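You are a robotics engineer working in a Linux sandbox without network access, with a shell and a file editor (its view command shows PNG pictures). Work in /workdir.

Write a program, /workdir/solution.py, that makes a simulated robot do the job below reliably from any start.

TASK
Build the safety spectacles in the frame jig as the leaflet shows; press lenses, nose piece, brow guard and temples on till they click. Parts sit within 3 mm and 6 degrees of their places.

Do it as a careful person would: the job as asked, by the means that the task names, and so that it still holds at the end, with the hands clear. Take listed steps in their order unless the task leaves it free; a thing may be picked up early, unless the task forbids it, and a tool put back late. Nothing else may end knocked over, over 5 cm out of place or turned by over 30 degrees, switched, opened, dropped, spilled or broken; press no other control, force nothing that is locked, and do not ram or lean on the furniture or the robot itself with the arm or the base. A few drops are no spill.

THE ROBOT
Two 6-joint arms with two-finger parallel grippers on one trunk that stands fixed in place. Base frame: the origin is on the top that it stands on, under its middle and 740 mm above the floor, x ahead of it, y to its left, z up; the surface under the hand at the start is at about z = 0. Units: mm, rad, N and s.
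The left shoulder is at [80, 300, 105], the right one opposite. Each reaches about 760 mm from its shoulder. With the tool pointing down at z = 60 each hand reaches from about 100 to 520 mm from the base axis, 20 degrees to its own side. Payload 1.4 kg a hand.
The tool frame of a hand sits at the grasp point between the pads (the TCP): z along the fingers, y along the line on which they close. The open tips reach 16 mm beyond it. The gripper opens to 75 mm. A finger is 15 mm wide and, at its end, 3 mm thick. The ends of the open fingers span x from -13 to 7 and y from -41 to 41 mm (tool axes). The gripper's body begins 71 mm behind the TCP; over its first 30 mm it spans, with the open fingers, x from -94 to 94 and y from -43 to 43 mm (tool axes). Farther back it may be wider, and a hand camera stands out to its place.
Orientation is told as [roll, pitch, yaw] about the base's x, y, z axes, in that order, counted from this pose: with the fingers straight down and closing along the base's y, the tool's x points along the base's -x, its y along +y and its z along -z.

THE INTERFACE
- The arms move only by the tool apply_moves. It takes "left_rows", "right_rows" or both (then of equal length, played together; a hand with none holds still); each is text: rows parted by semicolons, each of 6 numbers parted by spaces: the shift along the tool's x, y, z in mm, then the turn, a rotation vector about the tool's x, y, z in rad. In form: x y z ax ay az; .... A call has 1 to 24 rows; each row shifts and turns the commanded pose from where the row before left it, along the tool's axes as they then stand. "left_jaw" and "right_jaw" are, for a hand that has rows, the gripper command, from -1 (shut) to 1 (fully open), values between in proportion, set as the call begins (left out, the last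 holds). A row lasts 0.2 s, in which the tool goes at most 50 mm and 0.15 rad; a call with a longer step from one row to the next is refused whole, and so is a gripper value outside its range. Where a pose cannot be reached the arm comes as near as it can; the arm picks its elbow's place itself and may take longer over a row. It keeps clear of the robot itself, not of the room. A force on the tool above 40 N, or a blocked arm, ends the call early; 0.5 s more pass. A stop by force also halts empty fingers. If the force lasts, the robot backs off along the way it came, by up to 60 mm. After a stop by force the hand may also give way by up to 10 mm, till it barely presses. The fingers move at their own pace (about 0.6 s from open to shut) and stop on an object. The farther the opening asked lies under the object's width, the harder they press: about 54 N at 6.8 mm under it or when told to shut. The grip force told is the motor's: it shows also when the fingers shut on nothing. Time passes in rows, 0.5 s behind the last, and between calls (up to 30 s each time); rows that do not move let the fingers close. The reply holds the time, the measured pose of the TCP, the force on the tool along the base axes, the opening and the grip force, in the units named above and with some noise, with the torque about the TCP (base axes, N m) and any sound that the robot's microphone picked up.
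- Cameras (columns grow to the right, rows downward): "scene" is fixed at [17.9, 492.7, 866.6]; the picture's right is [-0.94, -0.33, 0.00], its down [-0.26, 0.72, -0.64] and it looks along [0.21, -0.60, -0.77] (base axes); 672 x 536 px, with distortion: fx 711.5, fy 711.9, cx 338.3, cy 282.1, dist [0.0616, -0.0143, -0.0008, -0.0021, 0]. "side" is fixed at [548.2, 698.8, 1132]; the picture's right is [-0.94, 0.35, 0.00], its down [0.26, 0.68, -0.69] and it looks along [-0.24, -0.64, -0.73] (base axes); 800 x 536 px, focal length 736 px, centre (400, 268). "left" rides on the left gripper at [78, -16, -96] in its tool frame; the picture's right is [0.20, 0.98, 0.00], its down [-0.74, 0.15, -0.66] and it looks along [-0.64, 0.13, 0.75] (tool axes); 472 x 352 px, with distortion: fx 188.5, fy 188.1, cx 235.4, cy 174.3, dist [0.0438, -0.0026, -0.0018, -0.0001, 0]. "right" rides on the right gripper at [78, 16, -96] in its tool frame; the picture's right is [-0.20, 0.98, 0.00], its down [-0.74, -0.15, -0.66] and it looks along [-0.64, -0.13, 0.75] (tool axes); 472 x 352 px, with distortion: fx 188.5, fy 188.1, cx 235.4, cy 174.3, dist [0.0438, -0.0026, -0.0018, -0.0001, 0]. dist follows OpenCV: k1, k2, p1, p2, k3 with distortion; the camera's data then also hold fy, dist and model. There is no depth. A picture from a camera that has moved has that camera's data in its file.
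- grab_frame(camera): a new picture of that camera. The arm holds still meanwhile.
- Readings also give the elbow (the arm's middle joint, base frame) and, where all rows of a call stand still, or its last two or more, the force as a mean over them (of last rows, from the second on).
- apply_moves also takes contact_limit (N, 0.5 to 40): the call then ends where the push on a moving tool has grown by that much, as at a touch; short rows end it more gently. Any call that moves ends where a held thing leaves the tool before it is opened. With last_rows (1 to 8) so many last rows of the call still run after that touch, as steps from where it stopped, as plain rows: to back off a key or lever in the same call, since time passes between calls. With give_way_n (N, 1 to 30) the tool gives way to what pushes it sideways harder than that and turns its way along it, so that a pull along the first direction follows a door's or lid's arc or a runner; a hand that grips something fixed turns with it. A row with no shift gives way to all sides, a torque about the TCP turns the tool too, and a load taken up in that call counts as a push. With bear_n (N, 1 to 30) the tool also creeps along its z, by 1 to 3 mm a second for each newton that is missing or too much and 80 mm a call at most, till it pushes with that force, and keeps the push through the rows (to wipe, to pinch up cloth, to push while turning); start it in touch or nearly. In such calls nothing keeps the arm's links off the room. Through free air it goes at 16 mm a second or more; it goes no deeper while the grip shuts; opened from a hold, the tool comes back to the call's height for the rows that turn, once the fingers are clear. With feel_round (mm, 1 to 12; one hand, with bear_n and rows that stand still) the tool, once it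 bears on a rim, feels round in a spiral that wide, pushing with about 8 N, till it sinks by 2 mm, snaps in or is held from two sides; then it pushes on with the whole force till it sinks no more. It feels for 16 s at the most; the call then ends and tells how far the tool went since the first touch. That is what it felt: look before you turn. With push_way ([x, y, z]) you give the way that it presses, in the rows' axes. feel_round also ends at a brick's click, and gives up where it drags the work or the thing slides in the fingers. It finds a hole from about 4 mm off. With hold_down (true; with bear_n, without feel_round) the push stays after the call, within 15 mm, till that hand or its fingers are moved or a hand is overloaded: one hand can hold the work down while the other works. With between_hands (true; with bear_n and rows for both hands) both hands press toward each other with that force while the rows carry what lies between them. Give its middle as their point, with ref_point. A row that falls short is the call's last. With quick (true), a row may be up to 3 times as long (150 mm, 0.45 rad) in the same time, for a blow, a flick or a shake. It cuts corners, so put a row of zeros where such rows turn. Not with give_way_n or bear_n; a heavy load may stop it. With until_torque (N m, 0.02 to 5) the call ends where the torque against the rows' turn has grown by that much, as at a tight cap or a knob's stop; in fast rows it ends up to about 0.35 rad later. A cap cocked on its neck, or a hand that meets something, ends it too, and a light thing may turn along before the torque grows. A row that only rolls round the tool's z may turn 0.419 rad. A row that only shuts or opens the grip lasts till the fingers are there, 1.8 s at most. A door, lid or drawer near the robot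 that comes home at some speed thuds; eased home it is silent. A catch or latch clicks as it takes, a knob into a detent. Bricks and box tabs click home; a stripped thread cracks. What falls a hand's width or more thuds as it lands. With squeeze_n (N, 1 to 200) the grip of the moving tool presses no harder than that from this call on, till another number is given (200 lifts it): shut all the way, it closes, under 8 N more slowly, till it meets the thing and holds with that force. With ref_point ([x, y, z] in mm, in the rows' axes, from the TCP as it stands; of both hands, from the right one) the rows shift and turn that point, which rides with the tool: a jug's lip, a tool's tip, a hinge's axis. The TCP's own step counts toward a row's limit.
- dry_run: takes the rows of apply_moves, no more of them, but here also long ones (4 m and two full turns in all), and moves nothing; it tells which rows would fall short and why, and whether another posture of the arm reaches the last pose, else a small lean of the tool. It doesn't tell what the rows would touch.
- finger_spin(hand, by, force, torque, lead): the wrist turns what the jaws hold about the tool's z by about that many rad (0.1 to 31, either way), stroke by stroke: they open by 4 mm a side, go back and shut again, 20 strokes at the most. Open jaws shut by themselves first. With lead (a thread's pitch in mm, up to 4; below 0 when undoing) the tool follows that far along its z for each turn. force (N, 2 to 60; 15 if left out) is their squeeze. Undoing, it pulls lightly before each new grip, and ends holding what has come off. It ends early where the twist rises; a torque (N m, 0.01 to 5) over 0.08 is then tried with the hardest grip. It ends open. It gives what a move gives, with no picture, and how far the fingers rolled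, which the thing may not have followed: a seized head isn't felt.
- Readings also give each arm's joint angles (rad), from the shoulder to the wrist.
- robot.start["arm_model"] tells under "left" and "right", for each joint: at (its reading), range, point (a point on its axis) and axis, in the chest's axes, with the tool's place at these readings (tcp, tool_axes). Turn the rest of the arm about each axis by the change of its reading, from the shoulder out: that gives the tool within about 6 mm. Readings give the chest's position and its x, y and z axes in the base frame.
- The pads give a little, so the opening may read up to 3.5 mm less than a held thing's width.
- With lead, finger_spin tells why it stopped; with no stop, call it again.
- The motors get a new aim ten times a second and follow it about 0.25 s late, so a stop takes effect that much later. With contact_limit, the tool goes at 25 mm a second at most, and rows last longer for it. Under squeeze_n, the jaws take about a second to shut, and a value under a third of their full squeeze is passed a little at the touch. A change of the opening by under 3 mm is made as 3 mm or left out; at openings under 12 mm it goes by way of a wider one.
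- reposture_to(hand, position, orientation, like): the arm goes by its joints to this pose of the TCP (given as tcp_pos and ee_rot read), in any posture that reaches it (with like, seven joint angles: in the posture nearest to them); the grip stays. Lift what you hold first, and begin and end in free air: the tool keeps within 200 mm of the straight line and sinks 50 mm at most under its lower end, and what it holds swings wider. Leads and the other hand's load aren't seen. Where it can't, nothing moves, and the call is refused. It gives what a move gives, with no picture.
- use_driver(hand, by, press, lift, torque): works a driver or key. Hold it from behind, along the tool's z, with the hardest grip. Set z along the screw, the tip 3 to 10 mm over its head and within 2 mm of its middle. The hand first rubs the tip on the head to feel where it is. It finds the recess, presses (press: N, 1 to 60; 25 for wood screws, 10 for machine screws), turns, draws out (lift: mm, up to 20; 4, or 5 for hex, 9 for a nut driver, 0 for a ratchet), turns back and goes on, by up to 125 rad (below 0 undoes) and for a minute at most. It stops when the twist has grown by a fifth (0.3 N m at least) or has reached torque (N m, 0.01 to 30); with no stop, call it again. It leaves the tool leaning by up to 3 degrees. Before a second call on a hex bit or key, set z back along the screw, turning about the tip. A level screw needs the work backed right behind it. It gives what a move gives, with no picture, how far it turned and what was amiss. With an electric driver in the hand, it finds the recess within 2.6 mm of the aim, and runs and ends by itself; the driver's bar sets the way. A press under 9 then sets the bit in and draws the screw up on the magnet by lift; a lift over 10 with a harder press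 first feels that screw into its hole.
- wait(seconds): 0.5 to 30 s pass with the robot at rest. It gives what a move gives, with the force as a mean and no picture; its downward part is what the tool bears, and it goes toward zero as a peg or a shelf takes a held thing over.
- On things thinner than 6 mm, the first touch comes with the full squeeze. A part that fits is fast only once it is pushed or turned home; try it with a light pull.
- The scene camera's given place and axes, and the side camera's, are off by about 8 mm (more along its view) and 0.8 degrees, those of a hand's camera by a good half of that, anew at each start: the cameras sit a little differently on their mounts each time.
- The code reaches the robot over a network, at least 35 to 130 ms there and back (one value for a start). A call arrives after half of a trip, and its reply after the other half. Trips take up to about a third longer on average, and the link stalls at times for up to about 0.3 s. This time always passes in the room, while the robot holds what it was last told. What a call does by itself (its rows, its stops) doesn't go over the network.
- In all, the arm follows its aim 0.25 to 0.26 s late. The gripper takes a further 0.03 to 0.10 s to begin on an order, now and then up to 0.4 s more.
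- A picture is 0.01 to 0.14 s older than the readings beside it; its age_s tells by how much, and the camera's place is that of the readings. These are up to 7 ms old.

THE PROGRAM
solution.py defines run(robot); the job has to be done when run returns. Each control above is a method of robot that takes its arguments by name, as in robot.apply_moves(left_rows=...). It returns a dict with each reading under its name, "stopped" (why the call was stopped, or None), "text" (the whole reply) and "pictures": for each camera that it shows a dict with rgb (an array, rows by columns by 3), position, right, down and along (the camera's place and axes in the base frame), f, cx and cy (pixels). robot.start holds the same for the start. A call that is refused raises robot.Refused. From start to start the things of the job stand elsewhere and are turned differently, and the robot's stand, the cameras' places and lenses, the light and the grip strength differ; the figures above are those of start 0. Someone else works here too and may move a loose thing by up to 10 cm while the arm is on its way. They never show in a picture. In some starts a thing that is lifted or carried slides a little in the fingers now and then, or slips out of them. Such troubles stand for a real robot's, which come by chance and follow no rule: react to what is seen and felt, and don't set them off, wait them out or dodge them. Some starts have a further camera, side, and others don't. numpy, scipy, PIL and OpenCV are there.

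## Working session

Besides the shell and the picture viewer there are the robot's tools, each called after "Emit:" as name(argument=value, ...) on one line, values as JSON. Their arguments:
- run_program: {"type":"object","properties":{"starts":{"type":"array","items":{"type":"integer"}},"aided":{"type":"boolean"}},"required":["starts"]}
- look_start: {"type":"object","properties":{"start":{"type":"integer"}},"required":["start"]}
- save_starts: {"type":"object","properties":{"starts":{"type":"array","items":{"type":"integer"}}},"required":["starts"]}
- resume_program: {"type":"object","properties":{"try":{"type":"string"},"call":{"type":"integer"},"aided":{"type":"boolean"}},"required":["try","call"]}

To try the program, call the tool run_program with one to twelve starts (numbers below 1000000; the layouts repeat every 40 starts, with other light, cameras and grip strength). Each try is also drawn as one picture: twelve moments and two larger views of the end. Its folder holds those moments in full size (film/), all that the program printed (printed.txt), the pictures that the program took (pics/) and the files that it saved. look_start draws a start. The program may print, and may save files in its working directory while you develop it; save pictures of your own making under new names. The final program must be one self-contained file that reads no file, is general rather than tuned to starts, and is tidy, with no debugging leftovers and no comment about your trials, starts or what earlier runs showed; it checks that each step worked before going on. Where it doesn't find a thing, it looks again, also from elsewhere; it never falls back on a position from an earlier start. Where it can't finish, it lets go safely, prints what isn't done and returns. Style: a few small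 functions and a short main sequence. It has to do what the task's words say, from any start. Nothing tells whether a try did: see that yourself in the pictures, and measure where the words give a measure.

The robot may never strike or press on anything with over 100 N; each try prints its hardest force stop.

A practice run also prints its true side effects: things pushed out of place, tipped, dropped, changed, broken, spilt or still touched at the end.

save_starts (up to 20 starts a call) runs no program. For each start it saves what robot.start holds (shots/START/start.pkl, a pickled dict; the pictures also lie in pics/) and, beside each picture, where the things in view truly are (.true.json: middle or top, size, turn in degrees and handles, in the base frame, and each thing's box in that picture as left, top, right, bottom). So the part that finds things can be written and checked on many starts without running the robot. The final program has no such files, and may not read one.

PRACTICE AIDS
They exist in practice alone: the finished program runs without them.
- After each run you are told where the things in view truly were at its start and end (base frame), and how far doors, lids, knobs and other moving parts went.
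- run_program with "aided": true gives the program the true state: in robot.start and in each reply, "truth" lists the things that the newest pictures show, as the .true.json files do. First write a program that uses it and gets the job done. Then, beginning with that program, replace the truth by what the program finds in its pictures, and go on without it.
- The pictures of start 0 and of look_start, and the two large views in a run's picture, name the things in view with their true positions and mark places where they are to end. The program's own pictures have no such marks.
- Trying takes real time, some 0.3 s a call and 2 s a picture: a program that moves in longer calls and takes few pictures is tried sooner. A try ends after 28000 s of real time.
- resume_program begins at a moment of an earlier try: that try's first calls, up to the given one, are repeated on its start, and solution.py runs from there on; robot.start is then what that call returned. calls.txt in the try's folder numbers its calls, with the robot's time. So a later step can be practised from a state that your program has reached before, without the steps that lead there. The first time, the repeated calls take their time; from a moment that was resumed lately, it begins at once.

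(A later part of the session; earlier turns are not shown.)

```bash
cd /workdir && cat src/g_job.py | tail -n +421
```

```text
    """Where the way into the seat most likely is, after landings that missed it. Pictures tell least along the pads."""
    spots = np.array(list(product(np.linspace(-3.2, 3.2, 33), repeat=2)))
    closing = (inv(bench.frame) @ bench.right.tool())[:2, 1]
    chance = (1.2 + (spots ** 2).sum(1) + 2 * (spots @ closing) ** 2) ** -2
    for miss in part.tried:
        chance *= 1 - 0.8 * np.exp(-1.5 * ((spots - miss) ** 2).sum(1))
    return spots[np.argmax(chance)]


def land_at(bench, part, aim, inward, depth=7):
    """Lowers the held part at a spot beside its seat. Tells whether something has held it up within a depth."""
    arm, clear = bench.right, UP + bench.frame[:3, :3] @ inward
    spot = part.seat @ shift(*aim, part.entry)
    height = (10 if part.crown else 7) + 6 * (apart(arm.tool() @ arm.held, bench.frame @ spot)[1] > 6)
    arm.nudge(arm.hover(bench.frame @ spot @ shift(*inward) @ inv(arm.held), arm.held, height), clear=clear)
    for within in (0.6, 0.35):
        sight_work(bench)
        goal = bench.frame @ spot
        arm.line_up(arm.held, goal, within, clear)
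    held_up = arm.feel(arm.held, goal[2, 3] - 1, goal[2, 3] - depth)
    state(bench, part, f"landed {aim}")  #D
    return held_up


def sight_work(bench, touching=False):
    view = bench.right.look()
    sight_frame(bench, view)
    sight_load(bench, view, touching)


def sunk(bench, part):
    return part.entry - offset(bench, part)[1].max()


def back_up(bench, part):
    if sunk(bench, part) > 5:
        bench.right.rise(sunk(bench, part) + 7, 4)
    else:
        bench.right.land(bench.right.held, (bench.frame @ part.seat)[2, 3] + part.entry + 8)


def feel_peg(bench, part):
    """Learns how deep a part sits in the fingers by setting it down on its short peg, well beside the hole."""
    for _ in range(2):
        held_up = land_at(bench, part, (3.5 if part.shape is NOSE else 7, 0), np.zeros(3), 11)
        sight_work(bench, held_up)
        back_up(bench, part)
        if held_up:
            return
    raise Trouble(f"the peg of the {part.name} is not to be felt")


def landings(bench, part):
    """Lowers the held part onto its peg or rim again and again, and yields whenever it has gone on."""
    arm = bench.right
    inward = np.array([-np.sign(part.seat[0, 3]), 0, 0]) * part.clicks  # away from the hinge's tongue or the shield
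    above = part.seat @ shift(*8 * inward + UP * (part.entry + 18))
    bench.travel(arm, arm.reach(bench.frame @ above @ inv(arm.held)))
    if part.shape is NOSE:  # it is still squeezed out of shape
        sight_frame(bench, arm.look())
    else:
        sight_work(bench)
    if part.crown and part.sink:
        feel_peg(bench, part)
    for _ in range(12):
        held_up = land_at(bench, part, likeliest(bench, part), inward)
        sight_work(bench, held_up and -7 < sunk(bench, part) < (part.sink or 4))
        beside, depth = offset(bench, part)[0], sunk(bench, part)
        if held_up and depth < -6:
            raise Trouble(f"the {part.name} is held up over its seat")
        if norm(beside) < 4.2 and depth > part.sink if part.sink else held_up and norm(beside) < 2 and depth > -1.5:
            yield
        elif part.sink:
            part.tried.append(beside)
        back_up(bench, part)
    raise Trouble(f"the {part.name} does not find its seat")


def press(bench, part, rider):
    """Presses harder and harder till the part clicks, and once more. Tells whether it has stayed in."""
    arm, start = bench.right, bench.right.angles()
    for force in (7, 13, 18, 22, 26, 30, 34):
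        clicked = arm.clicks > 0
        arm.push(start, rider, force)
        state(bench, part, force, rider)  #D
        if clicked or (arm.tool(start) @ rider - arm.tool() @ rider)[2, 3] > 16:
            break
    arm.push(start, rider, 2)
    return arm.clicks > 0


def press_crown(bench, part):
    """Presses a part that lies in its seat with the shut fingertips, turned as they held it."""
    arm, grip = bench.right, bench.right.grip
    tip = lowest_tip(part.place @ grip.tool)
    crown = part.seat @ pose(grip.tool[:3, :3], (0, 1.5, part.crown + 2))
    arm.jaws(0)
    above = arm.hover(bench.frame @ crown @ inv(tip), tip, 10)
    if apart(arm.tool(), arm.tool(above))[0] > 50:
        bench.travel(arm, arm.hover(bench.frame @ crown @ inv(tip), tip, 25))
    arm.glide(arm.tool(above))
    sight_frame(bench, arm.look())
    goal = bench.frame @ crown
    arm.line_up(tip, goal, 0.6)
    clicked = arm.feel(tip, goal[2, 3] + 1, goal[2, 3] - 6) and press(bench, part, tip)
    arm.rise(20)
    return clicked


def slide_down(bench, part):
    """Takes a part down the hinge's tongue. Tells whether it is home."""
    arm = bench.right
    arm.glide(bench.frame @ part.seat @ shift(z=-1) @ inv(arm.held), 2.5)
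    state(bench, part, "down")  #D
    if offset(bench, part)[1].min() > 6.5:  # it has only met the tongue's top, and sits higher than it seemed
        sight_work(bench, True)
        return False
    if part.clicks:
        return press(bench, part, arm.held)
    arm.feel(arm.held, arm.level(arm.held) - 2, (bench.frame @ part.seat)[2, 3] - 5)
    sight_work(bench)
    return abs(offset(bench, part)[1].max()) < 3


def square_up(bench, part):
    """Pinches the nose piece, which has play on its peg, again and again till it stays square when it is let go."""
    arm, opening = bench.right, bench.right.opening()
    for _ in range(4):
        fit = refit(bench, arm.look(), part, part.place @ shift(z=2), doubt(1.5, [1, 1, 5]))
        if FORCE and not _: fit.quality, fit.place = 1, fit.place @ turn(z=20)  #D
        if fit.quality < 0.6 or abs(gap(fit.place, part.place)[5]) < 0.05:
            return
        arm.jaws(0, part.squeeze)
        arm.jaws(opening)


def withdraw(bench, part):
    """Lets go of a part in its seat and draws the fingers off, watching that the frame does not come along."""
    arm = bench.right
    let_go(bench, arm)
    part.place, part.fitted, start = bench.frame @ part.seat, True, arm.tool()
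    if part.shape is NOSE and arm.clicks < 1:
        square_up(bench, part)
    for _ in range(3):
        with suppress(Trouble):
            arm.glide(shift(z=4) @ start @ shift(z=-18), 6)
            return sight_frame(bench, arm.look())
        arm.glide(start, 4)
        arm.glide(shift(*bench.frame[:3, 0] * np.sign((inv(bench.frame) @ start)[0, 3]) * 8) @ start, 4)
        start = arm.tool()
    raise Trouble("the frame is not in its place")


def place_on_seat(bench, part):
    for _ in landings(bench, part):
        if part.crown or slide_down(bench, part):
            return withdraw(bench, part)


def mount(bench, part):
    """Puts a part on its seat and checks that it is home: it has clicked, or for a shield, it is seen there."""
    arm = bench.right
    fetch(bench, part)
    if arm.load:
        place_on_seat(bench, part)
    for _ in range(2):
        if part.crown and arm.clicks < 1:
            press_crown(bench, part)
    if not (arm.clicks > 0 if part.clicks else seen_home(bench, part)):
        part.fitted, part.jammed, part.last_at = False, part.clicks, part.middle() * [1, 1, 0]
        raise Trouble(f"the {part.name} is not home")
    print("FITTED", part.name, bench.robot.n)  #D


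# ---------------------------------------------------------------- the job

TRIES = 8


def learn_hands(bench):
    """Lifts the hands clear and finds where their cameras sit."""
    for arm in (bench.right, bench.left):
        arm.glide(shift(z=50) @ arm.tool() @ turn(y=-12), 30)
        for _ in range(4):
            if find_eye(arm):
                break
            arm.glide(shift(x=-30, z=10) @ arm.tool() @ turn(y=-8, z=20), 30)
    bench.park(bench.left)


def learn_right_arm(bench):
    find_frame(bench)
    calibrate(bench, bench.right, 5, 175)
    feel_eye(bench)
    calibrate(bench, bench.right, 8, 175)


def survey(bench):
    """Finds all parts, those on boards from close by, the tallest first."""
    search(bench, bench.parts[::-1])
    bench.unseen = []
    first, second = bench.parts[6:]  # the temples are alike, and the nearer one is in the way of the other
    first.place, second.place = sorted((first.place, second.place), key=lambda place: place[0, 3])
    for part in bench.parts[6:] + bench.parts[4:6] + bench.parts[1::-1]:
        locate(bench, part)
    row = sorted((part.place[:2, 3] for part in bench.parts[4:] if part.stands()), key=lambda point: point[0])
    for temple in (first, second) if len(row) > 2 else ():  # they face along the row of pegs
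        x, y = (row[-1] - row[0]) * np.sign((row[-1] - row[0]) @ temple.place[:2, 1])
        temple.heading = turn(z=np.degrees(np.arctan2(-x, y)))


def learn_left_arm(bench):
    bench.park(bench.right)
    calibrate(bench, bench.left, 5, 230)
    bench.park(bench.left)


def back_off(bench):
    """Takes the hands off whatever they were at, first letting go of what has snapped in or hangs by an end."""
    for arm in (bench.left, bench.right):
        with suppress(Trouble):
            if arm.load and snapped_in(bench, arm.load, arm.tool() @ arm.held):
                withdraw(bench, arm.load)
            if not arm.load and arm.pinches():
                arm.jaws(arm.opening() + 14)
            if arm.tool()[2, 3] < 110:
                arm.rise(20)
            elif not arm.load and (bench.room(arm, [arm.angles()], arm.opening())[0] < 5
                                   or apart(arm.tool(), arm.other.tool())[0] < 120):
                arm.jaws(max(arm.opening(), 35))
                arm.glide(arm.tool() @ shift(z=-35))
    with suppress(Trouble):
        if bench.frame is not None and not bench.left.load:
            bench.park(bench.left)


def clear_hands(bench):
    """Sets down whatever the hands still hold and takes them away from the work."""
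    for arm in sorted((bench.left, bench.right), key=lambda arm: bool(arm.load)):
        for _ in range(3):
            with suppress(Trouble):
                if arm.load:
                    set_aside(bench, arm)
                bench.park(arm)
                break
            back_off(bench)


def insist(bench, step, *arguments):
    """Does a step. After a trouble it backs off and does it again, every third time with empty hands."""
    for attempt in range(1, TRIES + 1):
        try:
            return step(bench, *arguments)
        except Trouble as trouble:
            print(f"Trouble {bench.robot.n}: {trouble}.")  #D
            if bench.robot.n > LIMIT: raise  #D
            print(f"Setback: {trouble}.")
            back_off(bench)
            if attempt == TRIES:
                raise
            if attempt % 3 == 0:
                clear_hands(bench)


def run(robot):
    bench = Bench(robot)
    to_do = list(bench.parts)
    with suppress(Trouble):
        for step in (learn_hands, learn_right_arm, survey, learn_left_arm):
            insist(bench, step)
        while to_do:
            checkpoint(bench, to_do[0])  #D
            bench.right.clicks = 0
            insist(bench, mount, to_do[0])
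            to_do.pop(0)
    clear_hands(bench)
    print("Not done: " + ", ".join(part.name for part in to_do) if to_do else "Done: all parts are home.")
```

```bash
cd /workdir && cat src/f_look.py
```

```text
# ---------------------------------------------------------------- looking

def hidden(bench, view, *without):
    """What the robot and the fitted parts cover in a view, but for some parts or an arm's fingers."""
    things = [(part.shape.solids, part.place) for part in bench.parts if part.fitted and part not in without]
    things += [(BASES + MAST * int(view.camera[2, 3] > 600), np.eye(4))]
    balls = []
    for arm in (bench.right, bench.left):
        things.append((finger_solids(arm.opening()) * (arm not in without) + palm_solids(arm.opening()), arm.tool()))
        things += [(arm.load.shape.solids, arm.tool() @ arm.held)] if arm.load and arm.load not in without else []
        (centres,), radii = arm.body(arm.angles(), 0)
        balls += zip(carry(inv(view.camera), centres[:21]), radii)
    mask = view.mask(things)
    for centre, radius in balls:
        if centre[2] > 3 * radius:
            size = FINE * view.focal[0] * radius / centre[2]
            cv2.circle(mask, view.spots(centre[None])[0].astype(int), int(size), 1, -1)
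    return mask


def viewpoints(bench, arm, point, distance, toward=(0, 0, -1), spread=0.35):
    """Clear joint angles from which the hand's camera sees a point over the fingers, in about the direction toward."""
    ray = np.array([-0.3, -0.06 * np.sign(arm.eye[1, 3]), 0.95])
    back = inv(pose(Rotation.align_vectors([ray], [(0, 0, 1)])[0].as_matrix(), arm.eye[:3, 3] + distance * ray))
    along = pose(Rotation.align_vectors([toward], [(0, 0.01, 1)])[0].as_matrix(), point)
    leans = sorted(bench.dice.normal(0, spread, (300, 2)), key=norm)
    angles, room = arm.solve([along @ twist(turn(z=bench.dice.uniform(0, 360)), np.r_[0, 0, 0, lean, 0]) @ back
                              for lean in leans])
    angles = angles[room > 0.08][:80]
    return angles[bench.room(arm, angles, arm.opening()) > 15] if len(angles) else angles


def look_at(bench, arm, point, distance, toward=(0, 0, -1), spread=0.35, unlike=()):
    """A view of a point from about so far, if possible from elsewhere than the views in unlike."""
    for wider in (1, 1.15, 1.3, 1.6):
        options = viewpoints(bench, arm, point, distance * wider, toward, spread * wider ** 2)
        if len(options):
            costs = norm(options - arm.angles(), axis=1) + np.arange(len(options)) / 8
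            for view in unlike:
                costs -= np.minimum(norm((arm.chain(options)[0] @ arm.eye - view.camera)[:, :3, 3], axis=1), 100) / 6
            with suppress(NoWay):
                bench.travel(arm, options[np.argmin(costs)])
                return arm.look()
    raise NoWay("no clear place to look from")


def find_eye(arm):
    """Learns where the camera truly sits from its picture of the open fingers."""
    view, opening = arm.look(), arm.opening()
    view.camera = arm.eye
    palm = view.mask([(palm_solids(opening), np.eye(4))])
    fit = fit_near(Shape(finger_solids(opening), GREY), view, palm, np.eye(4), doubt(6, 0.3), 5)
    print("eye", arm.side, fmt(fit.place), round(fit.quality, 2), fit.values[-1])  #D
    arm.eye = inv(fit.place) @ arm.eye if fit.quality > 0.7 else arm.eye
    return fit.quality > 0.7


def anchored(bench, view, mm):
    """The view, with its camera, which may be so many mm off, set right by the frame if that shows well."""
    bench.note_frame(flat(bench.frame))
    fit = fit_near(FRAME, view, hidden(bench, view), bench.frame, doubt(mm, 0.8), mm)
    print("  anchor", bench.robot.n, fmt(fit.place, bench.frame), round(fit.quality, 2), fit.counts)  #D
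    if fit.quality > 0.55 and fit.counts[0] > 120:
        view.camera = bench.frame @ inv(fit.place) @ view.camera
    return view


def fixed_views(bench):
    for camera in sorted(set(bench.robot.start["pictures"]) - {"left", "right"}):
        picture = bench.robot.grab_frame(camera=camera)["pictures"][camera]
        view = View(picture, camera_pose(picture))
        yield view if bench.frame is None else anchored(bench, view, 15)


def overviews(bench, near=None):
    """Views of the bench: of a point from the right hand, from the fixed cameras, then of one place after another."""
    views = []
    for _ in range(0 if near is None else 3):
        with suppress(NoWay):
            views.append(look_at(bench, bench.right, near, 210, unlike=views))
            yield views[-1]
    if bench.frame is not None:
        bench.park(bench.right)
    yield from fixed_views(bench)
    for reach, bearing in product((260, 400, 170), (25, -15, 55, 5, -45, 40)):
        point = np.r_[bench.right.pivots[0, :2], 0] + carry(turn(z=bearing), (reach, 0, 0))
        with suppress(NoWay):
            yield look_at(bench, bench.right, point, 250)


def spot_frame(bench, view):
    fits = spot(view, hidden(bench, view), FRAME, UPRIGHT, lambda point: 100 < point[0] < 480 and abs(point[1]) < 500)
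    return fits[0].place if fits and fits[0].quality > 0.6 and fits[0].misfit < 0.12 else None


def find_frame(bench):
    for view in overviews(bench):
        place = spot_frame(bench, view)
        if place is not None:
            bench.frame = flat(place)
            return
    raise Trouble("the frame is not to be seen")


def calibrate(bench, arm, count, distance):
    """Learns the errors of an arm's joint readings from views of the frame; the right arm also fixes its place."""
    seen, used, first = arm.seen, [arm.angles()] + [readings for readings, _ in arm.seen], flat(bench.frame)
    scales = np.r_[[0.04] * 6, 2, 2, 2, [20, 20, 0.05] if arm is bench.right else [0.1, 0.1, 0.001]]

    def adopt(values):
        arm.bias, bench.frame = values[:6], twist(first, np.r_[values[9:11], 0, 0, 0, values[11]])
        arm.move_base(shift(*(arm.home - arm.tool(arm.zero + arm.bias) - arm.base)[:3, 3] + values[6:9]))

    def misses(shares):
        adopt(shares * scales)
        cameras = arm.chain([readings + arm.bias for readings, _ in seen])[0] @ arm.eye
        steps = gap(cameras @ np.array([local for _, local in seen]) @ shift(z=25), bench.frame @ shift(z=25))
        return np.r_[(steps * [1, 1, 1, 150, 100, 150]).ravel(), shares]

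    for attempt in range(count + 8):
        options = viewpoints(bench, arm, carry(bench.frame, (0, 0, 25)), distance + 10 * attempt % 70, spread=0.45)
        if len(options):
            novelty = norm((options[:, None] - used) * [3, 2, 2, 2, 2, 1], axis=2).min(1)
            used.append(options[np.argmax(novelty) if seen else 0])
            bench.travel(arm, used[-1])
            view = arm.look()
            guess = bench.frame if len(seen) > 1 else spot_frame(bench, view)
            fit = fit_near(FRAME, view, hidden(bench, view), bench.frame if guess is None else guess, doubt(15, 5), 6)
            print("cal", fmt(fit.place, bench.frame), round(fit.quality, 2), fit.counts, fit.values[-1].round(2))  #D
            if fit.quality > 0.7 and fit.counts[0] > 150:
                seen.append((arm.angles() - arm.bias, inv(view.camera) @ fit.place))
                result = least_squares(misses, np.zeros(12), loss="soft_l1").x
                adopt(result * scales)
        if len(seen) >= count:
            print("bias", arm.side, arm.bias * 1e3, arm.base[:3, 3], fmt(bench.frame), np.std(misses(result)[:-12].reshape(-1, 6), 0))  #D
            return
    raise Trouble("the frame is not to be seen from the hand")


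def known_things(bench, part, view):
    """What in a view is known not to be a part that is looked for."""
    others = [other for other in bench.parts if other.place is not None and other is not part]
    things = [(other.shape.solids, shift(*step) @ other.place)
              for other in others for step in around(4)[:7 if other.shape is TEMPLE else 1]]
    alike = part.shape is TEMPLE or part.shape.paint is BLACK and not part.handled
    return hidden(bench, view, part) | view.mask(things + [(FRAME.solids, bench.frame)] * alike)


def lately_at(part, point):
    return part.last_at is not None and norm((point - part.last_at)[:2]) < 130


def on_bench(bench, part, point):
    """Whether a point is where a part may be."""
    x, y, _ = carry(inv(bench.frame), point)
    taken = abs(x) < 95 and abs(y) < 45 or point[0] < 140  # by the jig or the robot
    inside = (-280 if part.stands() else -340) < x < 335 and -330 < y < 210
    return (inside or lately_at(part, point)) and not (taken and part.stands())


def spot_part(bench, part, view, kind):
    """Fits of a kind of part to what in a view may be the part."""
    return spot(view, known_things(bench, part, view), kind.shape, kind.ways_to_lie(), partial(on_bench, bench, part))


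def sighting(bench, part, view, shunned):
    """Roughly where a view shows a part, away from shunned points, or None. Where it fell, a poor likeness will do."""
    for fit in spot_part(bench, part, view, part):
        middle = carry(fit.place, part.shape.middle)
        if ((fit.quality > 0.45 and fit.misfit < 0.13 or part.handled and lately_at(part, middle) and fit.quality > 0.3)
                and all(norm((middle - point)[:2]) > 25 for point in shunned)):
            print("found", bench.robot.n, part.name, middle, round(fit.quality, 2), round(fit.misfit, 3))  #D
            return fit.place
    return None


def search(bench, parts, shunned=()):
    """Finds roughly where parts are. It looks first where one was last seen, or beside its twin."""
    def standing_twins(part):
        return [twin.middle() for twin in bench.twins(part) if twin.place is not None and twin.stands()]

    missing = [part for part in parts if part.place is None]
    hints = [hint for part in missing for hint in [part.last_at] + standing_twins(part) if hint is not None]
    for view in overviews(bench, hints[0] if hints else None) if missing else ():
        for part in missing:
            bench.note(part, sighting(bench, part, view, [*shunned, *standing_twins(part)]))
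        missing = [part for part in missing if part.place is None]
        if not missing:
            return
    for part in missing:
        part.misses += 1
        part.handled |= part.misses > 2  # it may have fallen off its board
    if missing:
        raise Trouble("not to be seen: " + ", ".join(part.name for part in missing))


def refit(bench, view, part, place, doubts, mm=2.5):
    fit = fit_near(part.shape, view, hidden(bench, view, part), place, doubts, mm)
    print("  refit", bench.robot.n, part.name, fit.values[:6] * DEG, round(fit.quality, 2), fit.counts, fit.values[-1].round(2))  #D
    snap(bench, [view], part, fit.place)  #D
    return fit


def same_patch(patch, view, cover, shape):
    """The patch in another view that shows the same thing, in a list that is empty if there is none."""
    eye = patch.view.camera[:3, 3]
    line = eye + np.outer(np.linspace(0, 70, 30) - eye[2], patch.ray / patch.ray[2]) - view.camera[:3, 3]

    def miss(other):
        return norm(np.cross(line, other.ray), axis=1).min() / shape.size + abs(np.log(other.span / patch.span)) / 10

    others = sorted(patches(view, cover, shape, lambda point: True), key=miss)
    return [other for other in others[:1] if miss(other) < 0.3]


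def look_over(bench, part, place, spread=0.35, unlike=()):
    """A close view of a part at a place, from above. A thin part is seen from its side too, a long one across."""
    middle = carry(place, part.shape.middle)
    side = place[:3, 0] * np.sign(place[1, 0] + place[0, 0] / 3) * (not part.crown and abs(place[2, 0]) < 0.5)
    if part.shape is TEMPLE and unlike and abs(place[2, 2]) < 0.7:
        side = np.cross(place[:3, 2], UP)
        side *= np.sign(side @ (middle - unlike[-1].camera[:3, 3]))
    view = look_at(bench, bench.right, middle, max(150, 1.45 * part.shape.size), -UP - 0.7 * side, spread, unlike)
    return anchored(bench, view, 4) if part.handled and norm(middle - bench.frame[:3, 3]) < 140 else view


def fit_loose(bench, part, fits):
    """The fit of a part to the patch of the first of some fits and to a view from elsewhere. It may lean on things."""
    shape, first = part.shape, fits[0].patch
    view = look_over(bench, part, fits[0].place, 0.45, [first.view])
    cover = known_things(bench, part, view)

    def fitted(guess, doubts, only=None):
        middle, back = shift(*carry(guess, shape.middle)), shift(*-carry(guess, shape.middle)) @ guess
        sights = sights_of(shape, first.view, first.hidden, lambda values: twist(middle, values) @ back)
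        sights += sights_of(shape, view, cover, lambda values: twist(twist(middle, values), values[6:]) @ back)
        sights = [sight for sight in sights if only in (None, sight.shape.paint)]
        return Fit(sights, np.r_[doubts, doubt(1, 0.5)], (6, 4, 3, 2, 2))

    pair = [first] + same_patch(first, view, cover, shape)
    guesses = [lay(shape, rest, pair, bench.dice)[0][1] for rest in part.ways_to_lie()]
    leaning = [fitted(guess, doubt(8, 20)) for guess in guesses + [fit.place for fit in fits[:2]] + [part.place]]
    leaning = sorted(leaning, key=lambda fit: -fit.score * (carry(fit.place, shape.points)[:, 2].min() > -4))
    lying = [fitted(part.settled(fit.place), doubt([8, 8, 2], [1, 1, 15])) for fit in leaning[:2] + fits[:1]]
    fit = max(lying + leaning[:1], key=lambda fit: fit.score * (1.15 if fit in lying else 1))
    if [sight.shape.paint for sight in fit.sights] == [BLACK, WHITE] * 2:  # a lens: its side blurs its outline
        label = fitted(fit.place, doubt(8, 0.3), WHITE)
        print("   label", label.values[:3], label.qualities)  #D
        fit.place = label.place if label.qualities.min() > 0.7 else fit.place
    print("  loose", bench.robot.n, part.name, len(pair), carry(fit.place, part.shape.middle), fit.place[2, :3], fit.qualities, [round(f.score) for f in lying], [round(f.score) for f in leaning])  #D
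    snap(bench, [first.view, view], part, fit.place)  #D
    return fit


def close_look(bench, part, kind, view):
    """The fit of a kind of part to a view of where the part should be, or None."""
    def way(fit):
        return norm(carry(fit.place, kind.shape.middle) - part.middle())

    if part.lost and part.shape is TEMPLE:  # on its tongue it is seen nearly end on, and dark on the dark frame
        seat = bench.frame @ part.seat
        fit = refit(bench, view, part, seat, doubt([1.5, 1.5, 2], 3))
        if fit.qualities.min() > 0.6 and apart(fit.place, seat)[0] < 5:
            return fit
    reach = 130 if not part.stands() else 90 if part.shape is TEMPLE else 60
    fits = [fit for fit in spot_part(bench, part, view, kind) if way(fit) < reach]
    print("locate", bench.robot.n, kind.name, " ".join(f"{f.quality:.2f}/{f.misfit:.3f}/{f.counts[0]}" for f in fits))  #D
    if part.stands():
        fits.sort(key=lambda fit: fit.misfit - (fit.quality + fit.share) / 8 + way(fit) / 400)
        doubts = doubt([5, 5, 1.5], [1, 1, 5] if kind.heading is None else [2.5, 2.5, 2])
        fit = max((refit(bench, view, kind, kind.settled(guess), doubts)
                   for guess in [fit.place for fit in fits[:1]] + [part.place]), key=lambda fit: fit.score)
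    elif fits:
        fit = fit_loose(bench, kind, fits)
    else:
        return None
    return fit if fit.share > 0.55 or part.stands() and fit.quality > 0.62 else None


def socket_down(bench, part):
    """The nose piece's pose with its two like faces told apart: the lower one has the dark socket."""
    normal = part.place[:3, 2] * np.sign(part.place[:3, 2] @ (bench.right.pivots[0] + 900 * UP - part.middle()))
    views = []
    for _ in range(4):
        views.append(look_at(bench, bench.right, part.middle(), 140, -UP - normal, 0.25, views))
        place = refit(bench, views[-1], part, part.place, doubt(2, 2)).place
        camera = carry(inv(place), views[-1].camera[:3, 3]) - 6 * UP
        if abs(camera[2]) > 0.4 * norm(camera):
            face = carry(place, list(product((-4.2, 0, 4.2), (-1.5, 0, 1.5), [12 * (camera[2] > 0)])))
            rim, middle, other_rim = views[-1].colours(views[-1].project(face).reshape(3, 3, 2))[..., 1].mean(1)
            print("  socket", bench.robot.n, camera / norm(camera), rim, middle, other_rim)  #D
            flipped = (middle < 0.75 * min(rim, other_rim)) == (camera[2] > 0)
            return part.place @ shift(z=12) @ turn(y=180) if flipped else part.place
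    return part.place


def locate(bench, part):
    """Finds from close by just how a part lies; where it is not, searches again."""
    shunned, views, seat = [], [], bench.frame @ part.seat
    part.lost = part.last_at is not None and norm((part.last_at - seat[:3, 3])[:2]) < 45
    if part.lost and part.place is None:
        part.place = seat
    for _ in range(12):
        if part.place is None:
            search(bench, [part], shunned)
        try:
            views.append(look_over(bench, part, part.place, unlike=views))
        except NoWay:
            shunned, views, part.place = shunned + [part.middle()], [], None
            continue
        kinds = [part] + [twin for twin in bench.twins(part)
                          if twin.shape is not part.shape and not (twin.handled or part.handled)]
        fits = {kind: close_look(bench, part, kind, views[-1]) for kind in kinds}
        kind = max(kinds, key=lambda kind: fits[kind].score if fits[kind] else 0)
        if kind is not part:
            part.place, views = kind.place, []
        if fits[kind]:
            bench.note(kind, fits[kind].place)
            kind.last_at = kind.middle() * [1, 1, 0]
            if kind is part:
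                return
        elif len(views) > 3 and part.stands() and part.last_at is not None:  # it has left its board
            part.handled, views = True, []
        elif len(views) > 1 + 2 * part.stands():
            shunned, views, part.place = shunned + [part.middle()], [], None
    raise Trouble(f"the {part.name} is not to be seen from close by")


FIRM, IN_HAND, SLID = doubt(0.6, 0.5), doubt([2, 0.7, 2], [0.7, 2, 0.7]), doubt([6, 0.7, 6], [0.7, 15, 0.7])


def slid(held, step):
    """The pose in the tool of a part that has slid about the fingertips."""
    return twist(TIPS, step) @ inv(TIPS) @ held


def sight_frame(bench, view):
    """Notes how the frame, with the parts that are fast on it, lies as the right hand has it before it."""
    guess, fast = flat(bench.frame), [part for part in bench.parts if part.fitted and part.crown]
    sights = [Sight(FRAME, view, hidden(bench, view) | view.mask([(JIG_STOPS, guess)]), partial(twist, guess))]

    def where(k, values):
        return twist(guess, values) @ shift(*values[6 + 2 * k:8 + 2 * k]) @ fast[k].seat

    for k, part in enumerate(fast):
        cover = hidden(bench, view, *bench.parts[:max(bench.parts.index(part) + 1, 2)])
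        sights.append(Sight(part.shape.faces[0][-1], view, cover, partial(where, k)))
    doubts = np.r_[doubt([3, 3, 1.5], [0.5, 0.5, 1]), [0.5] * 2 * len(fast)]
    fit = Fit(sights, doubts, (7, 5, 3, 2, 2))
    fit = fit if fit.share > 0.75 else max(fit, best_fit(sights, doubts, around(3)[1:]), key=lambda fit: fit.score)
    print("  frame", bench.robot.n, fmt(fit.place), round(fit.share, 2), fit.qualities, fit.counts, fit.values[6:6 + 2 * len(fast)])  #D
    if max(fit.share, fit.quality - 0.2) < 0.45:
        snap(bench, [view], None, bench.frame, "lost")  #D
        raise Trouble("the frame is not in its place")
    bench.note_frame(fit.place)


def seen_home(bench, part):
    """Whether a look from one place or another, over the frame's middle, shows a part in its seat."""
    views, outward = [], bench.frame[:3, 0] * np.sign(part.seat[0, 3])
    for _ in range(4):
        views.append(look_at(bench, bench.right, part.middle(), 160, 0.8 * outward - UP, unlike=views))
        sight_frame(bench, views[-1])
        fit = refit(bench, views[-1], part, part.place, doubt([1, 1, 2], 1.5))
        if (fit.qualities > (0.5, 0.6)).any() and fit.counts.sum() > 40 and apart(fit.place, part.place)[0] < 4:
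            return True
    return False


def sight_load(bench, view, touching=False):
    """Notes how the part sits in the right hand. Its touch on the peg or rim tells the depth that a picture doesn't."""
    part, held, tool = bench.right.load, bench.right.held, bench.right.tool()
    sights = sights_of(part.shape, view, hidden(bench, view, part), lambda values: tool @ slid(held, values))

    def felt(values):
        feet = carry(inv(bench.frame @ part.seat) @ sights[0].where(values), part.feet)
        return (feet[:, 2].min() - part.entry) / 0.3 * touching

    fit = Fit(sights, FIRM * ([4, 1, 4, 1, 1, 1] if touching else 1), (2, 2, 2), felt=felt)
    for doubts, tilts, gain in ((IN_HAND, [0], 1.2), (SLID, (-0.25, 0, 0.25), 1.8)):
        if fit.qualities[0 if part.shape is TEMPLE else -1] < 0.7:
            starts = [(x, 0, z, 0, tilt, 0) for x, z, tilt in product((-4, 0, 4), (-2, 2), tilts)]
            moved = best_fit(sights, doubts, starts, felt=felt)
            print("   moved?", moved.values[:6] * DEG, moved.qualities, moved.counts, round(moved.score / (fit.score + 1), 2))  #D
            better = moved.score > gain * fit.score and moved.share > np.clip(fit.share + 0.15, 0.4, 0.55)
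            labelled = moved.qualities[-1] > np.clip(fit.qualities[-1] + 0.3, 0.55, 0.75)
            if better and (labelled or part.shape.paint is not BLACK):  # a lens is told by its label
                fit = moved
    bench.right.held = slid(held, fit.values)
    print("  load", bench.robot.n, "touch" * bool(touching), fit.values[:6] * DEG, fit.qualities, fit.counts, fit.values[6:], "off", fmt(fit.place, bench.frame @ part.seat))  #D
    snap(bench, [view], part, fit.place, "touch" * bool(touching))  #D


def feel_eye(bench):
    """Learns how far the right fingertips are from their camera by touching the frame's brow with them."""
    arm, brow = bench.right, shift(47, 20, FRAME_TOP) @ turn(z=90) @ DOWN
    arm.jaws(0)
    bench.travel(arm, arm.hover(bench.frame @ brow @ inv(TIPS), TIPS, 20))
    arm.nudge(arm.hover(bench.frame @ brow @ inv(TIPS), TIPS, 12))
    sight_frame(bench, arm.look())
    arm.line_up(TIPS, bench.frame @ brow, 1)
    found = arm.feel(TIPS, FRAME_TOP + 3, FRAME_TOP - 9)
    sight_frame(bench, arm.look())
    local = inv(bench.frame) @ arm.tool()
    arm.rise(40)
    bench.open(arm, 75)
    if not found:
        raise Trouble("the frame is not to be felt")
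    ray = (TIPS - arm.eye)[:3, 3]
    arm.eye = shift(*ray * ((local @ lowest_tip(local))[2, 3] - FRAME_TOP) / (local[2, :3] @ ray)) @ arm.eye
    print("felt eye", fmt(local @ TIPS)[:3], local[2, :3])  #D


def sight_hands(bench, part, giver, mm, degrees):
    """Learns from both hands' cameras how a part sits in the giver's hand and how the hands stand to each other."""
    right, left, held = bench.right, bench.left, giver.held
    views, tools = {arm: arm.look() for arm in (right, left)}, {arm: arm.tool() for arm in (right, left)}
    tips = tools[left] @ TIPS

    def error(values):
        return twist(tips, values[6:]) @ inv(tips)

    def seen(owner, looker, local):
        """Where the camera of one hand, taken to be where it is read, sees what rides with either hand."""
        def where(values):
            moves = {right: np.eye(4), left: error(values)}
            return inv(moves[looker]) @ moves[owner] @ tools[owner] @ local(values)
        return where

    sights = [sight for arm, view in views.items() for sight in
              sights_of(part.shape, view, hidden(bench, view, part), seen(giver, arm, partial(slid, held)))]
    sights += [Sight(Shape(finger_solids(arm.opening()), GREY, 2.5), views[other], hidden(bench, views[other], arm),
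                     seen(arm, other, lambda values: np.eye(4))) for arm, other in ((right, left), (left, right))]
    doubts = np.r_[doubt([2, 0.1, 2], [0.2, 2, 0.2]), doubt(mm, degrees)]
    fit = best_fit(sights, doubts, [np.r_[np.zeros(6), step] for step in around(mm)])
    print("  hands", bench.robot.n, "slid", fit.values[:6] * DEG, "left", fit.values[6:12] * DEG, fit.qualities, fit.counts)  #D
    if fit.qualities[:-2].max() < 0.5 or mm > 3 and fit.qualities[-2:].max() < 0.5:
        raise Trouble(f"the {part.name} is not as expected in the hand")
    giver.held = slid(held, fit.values)
    left.move_base(error(fit.values))
    views[left].camera = error(fit.values) @ views[left].camera  #D
    snap(bench, views.values(), part, giver.tool() @ giver.held, "hands")  #D
```

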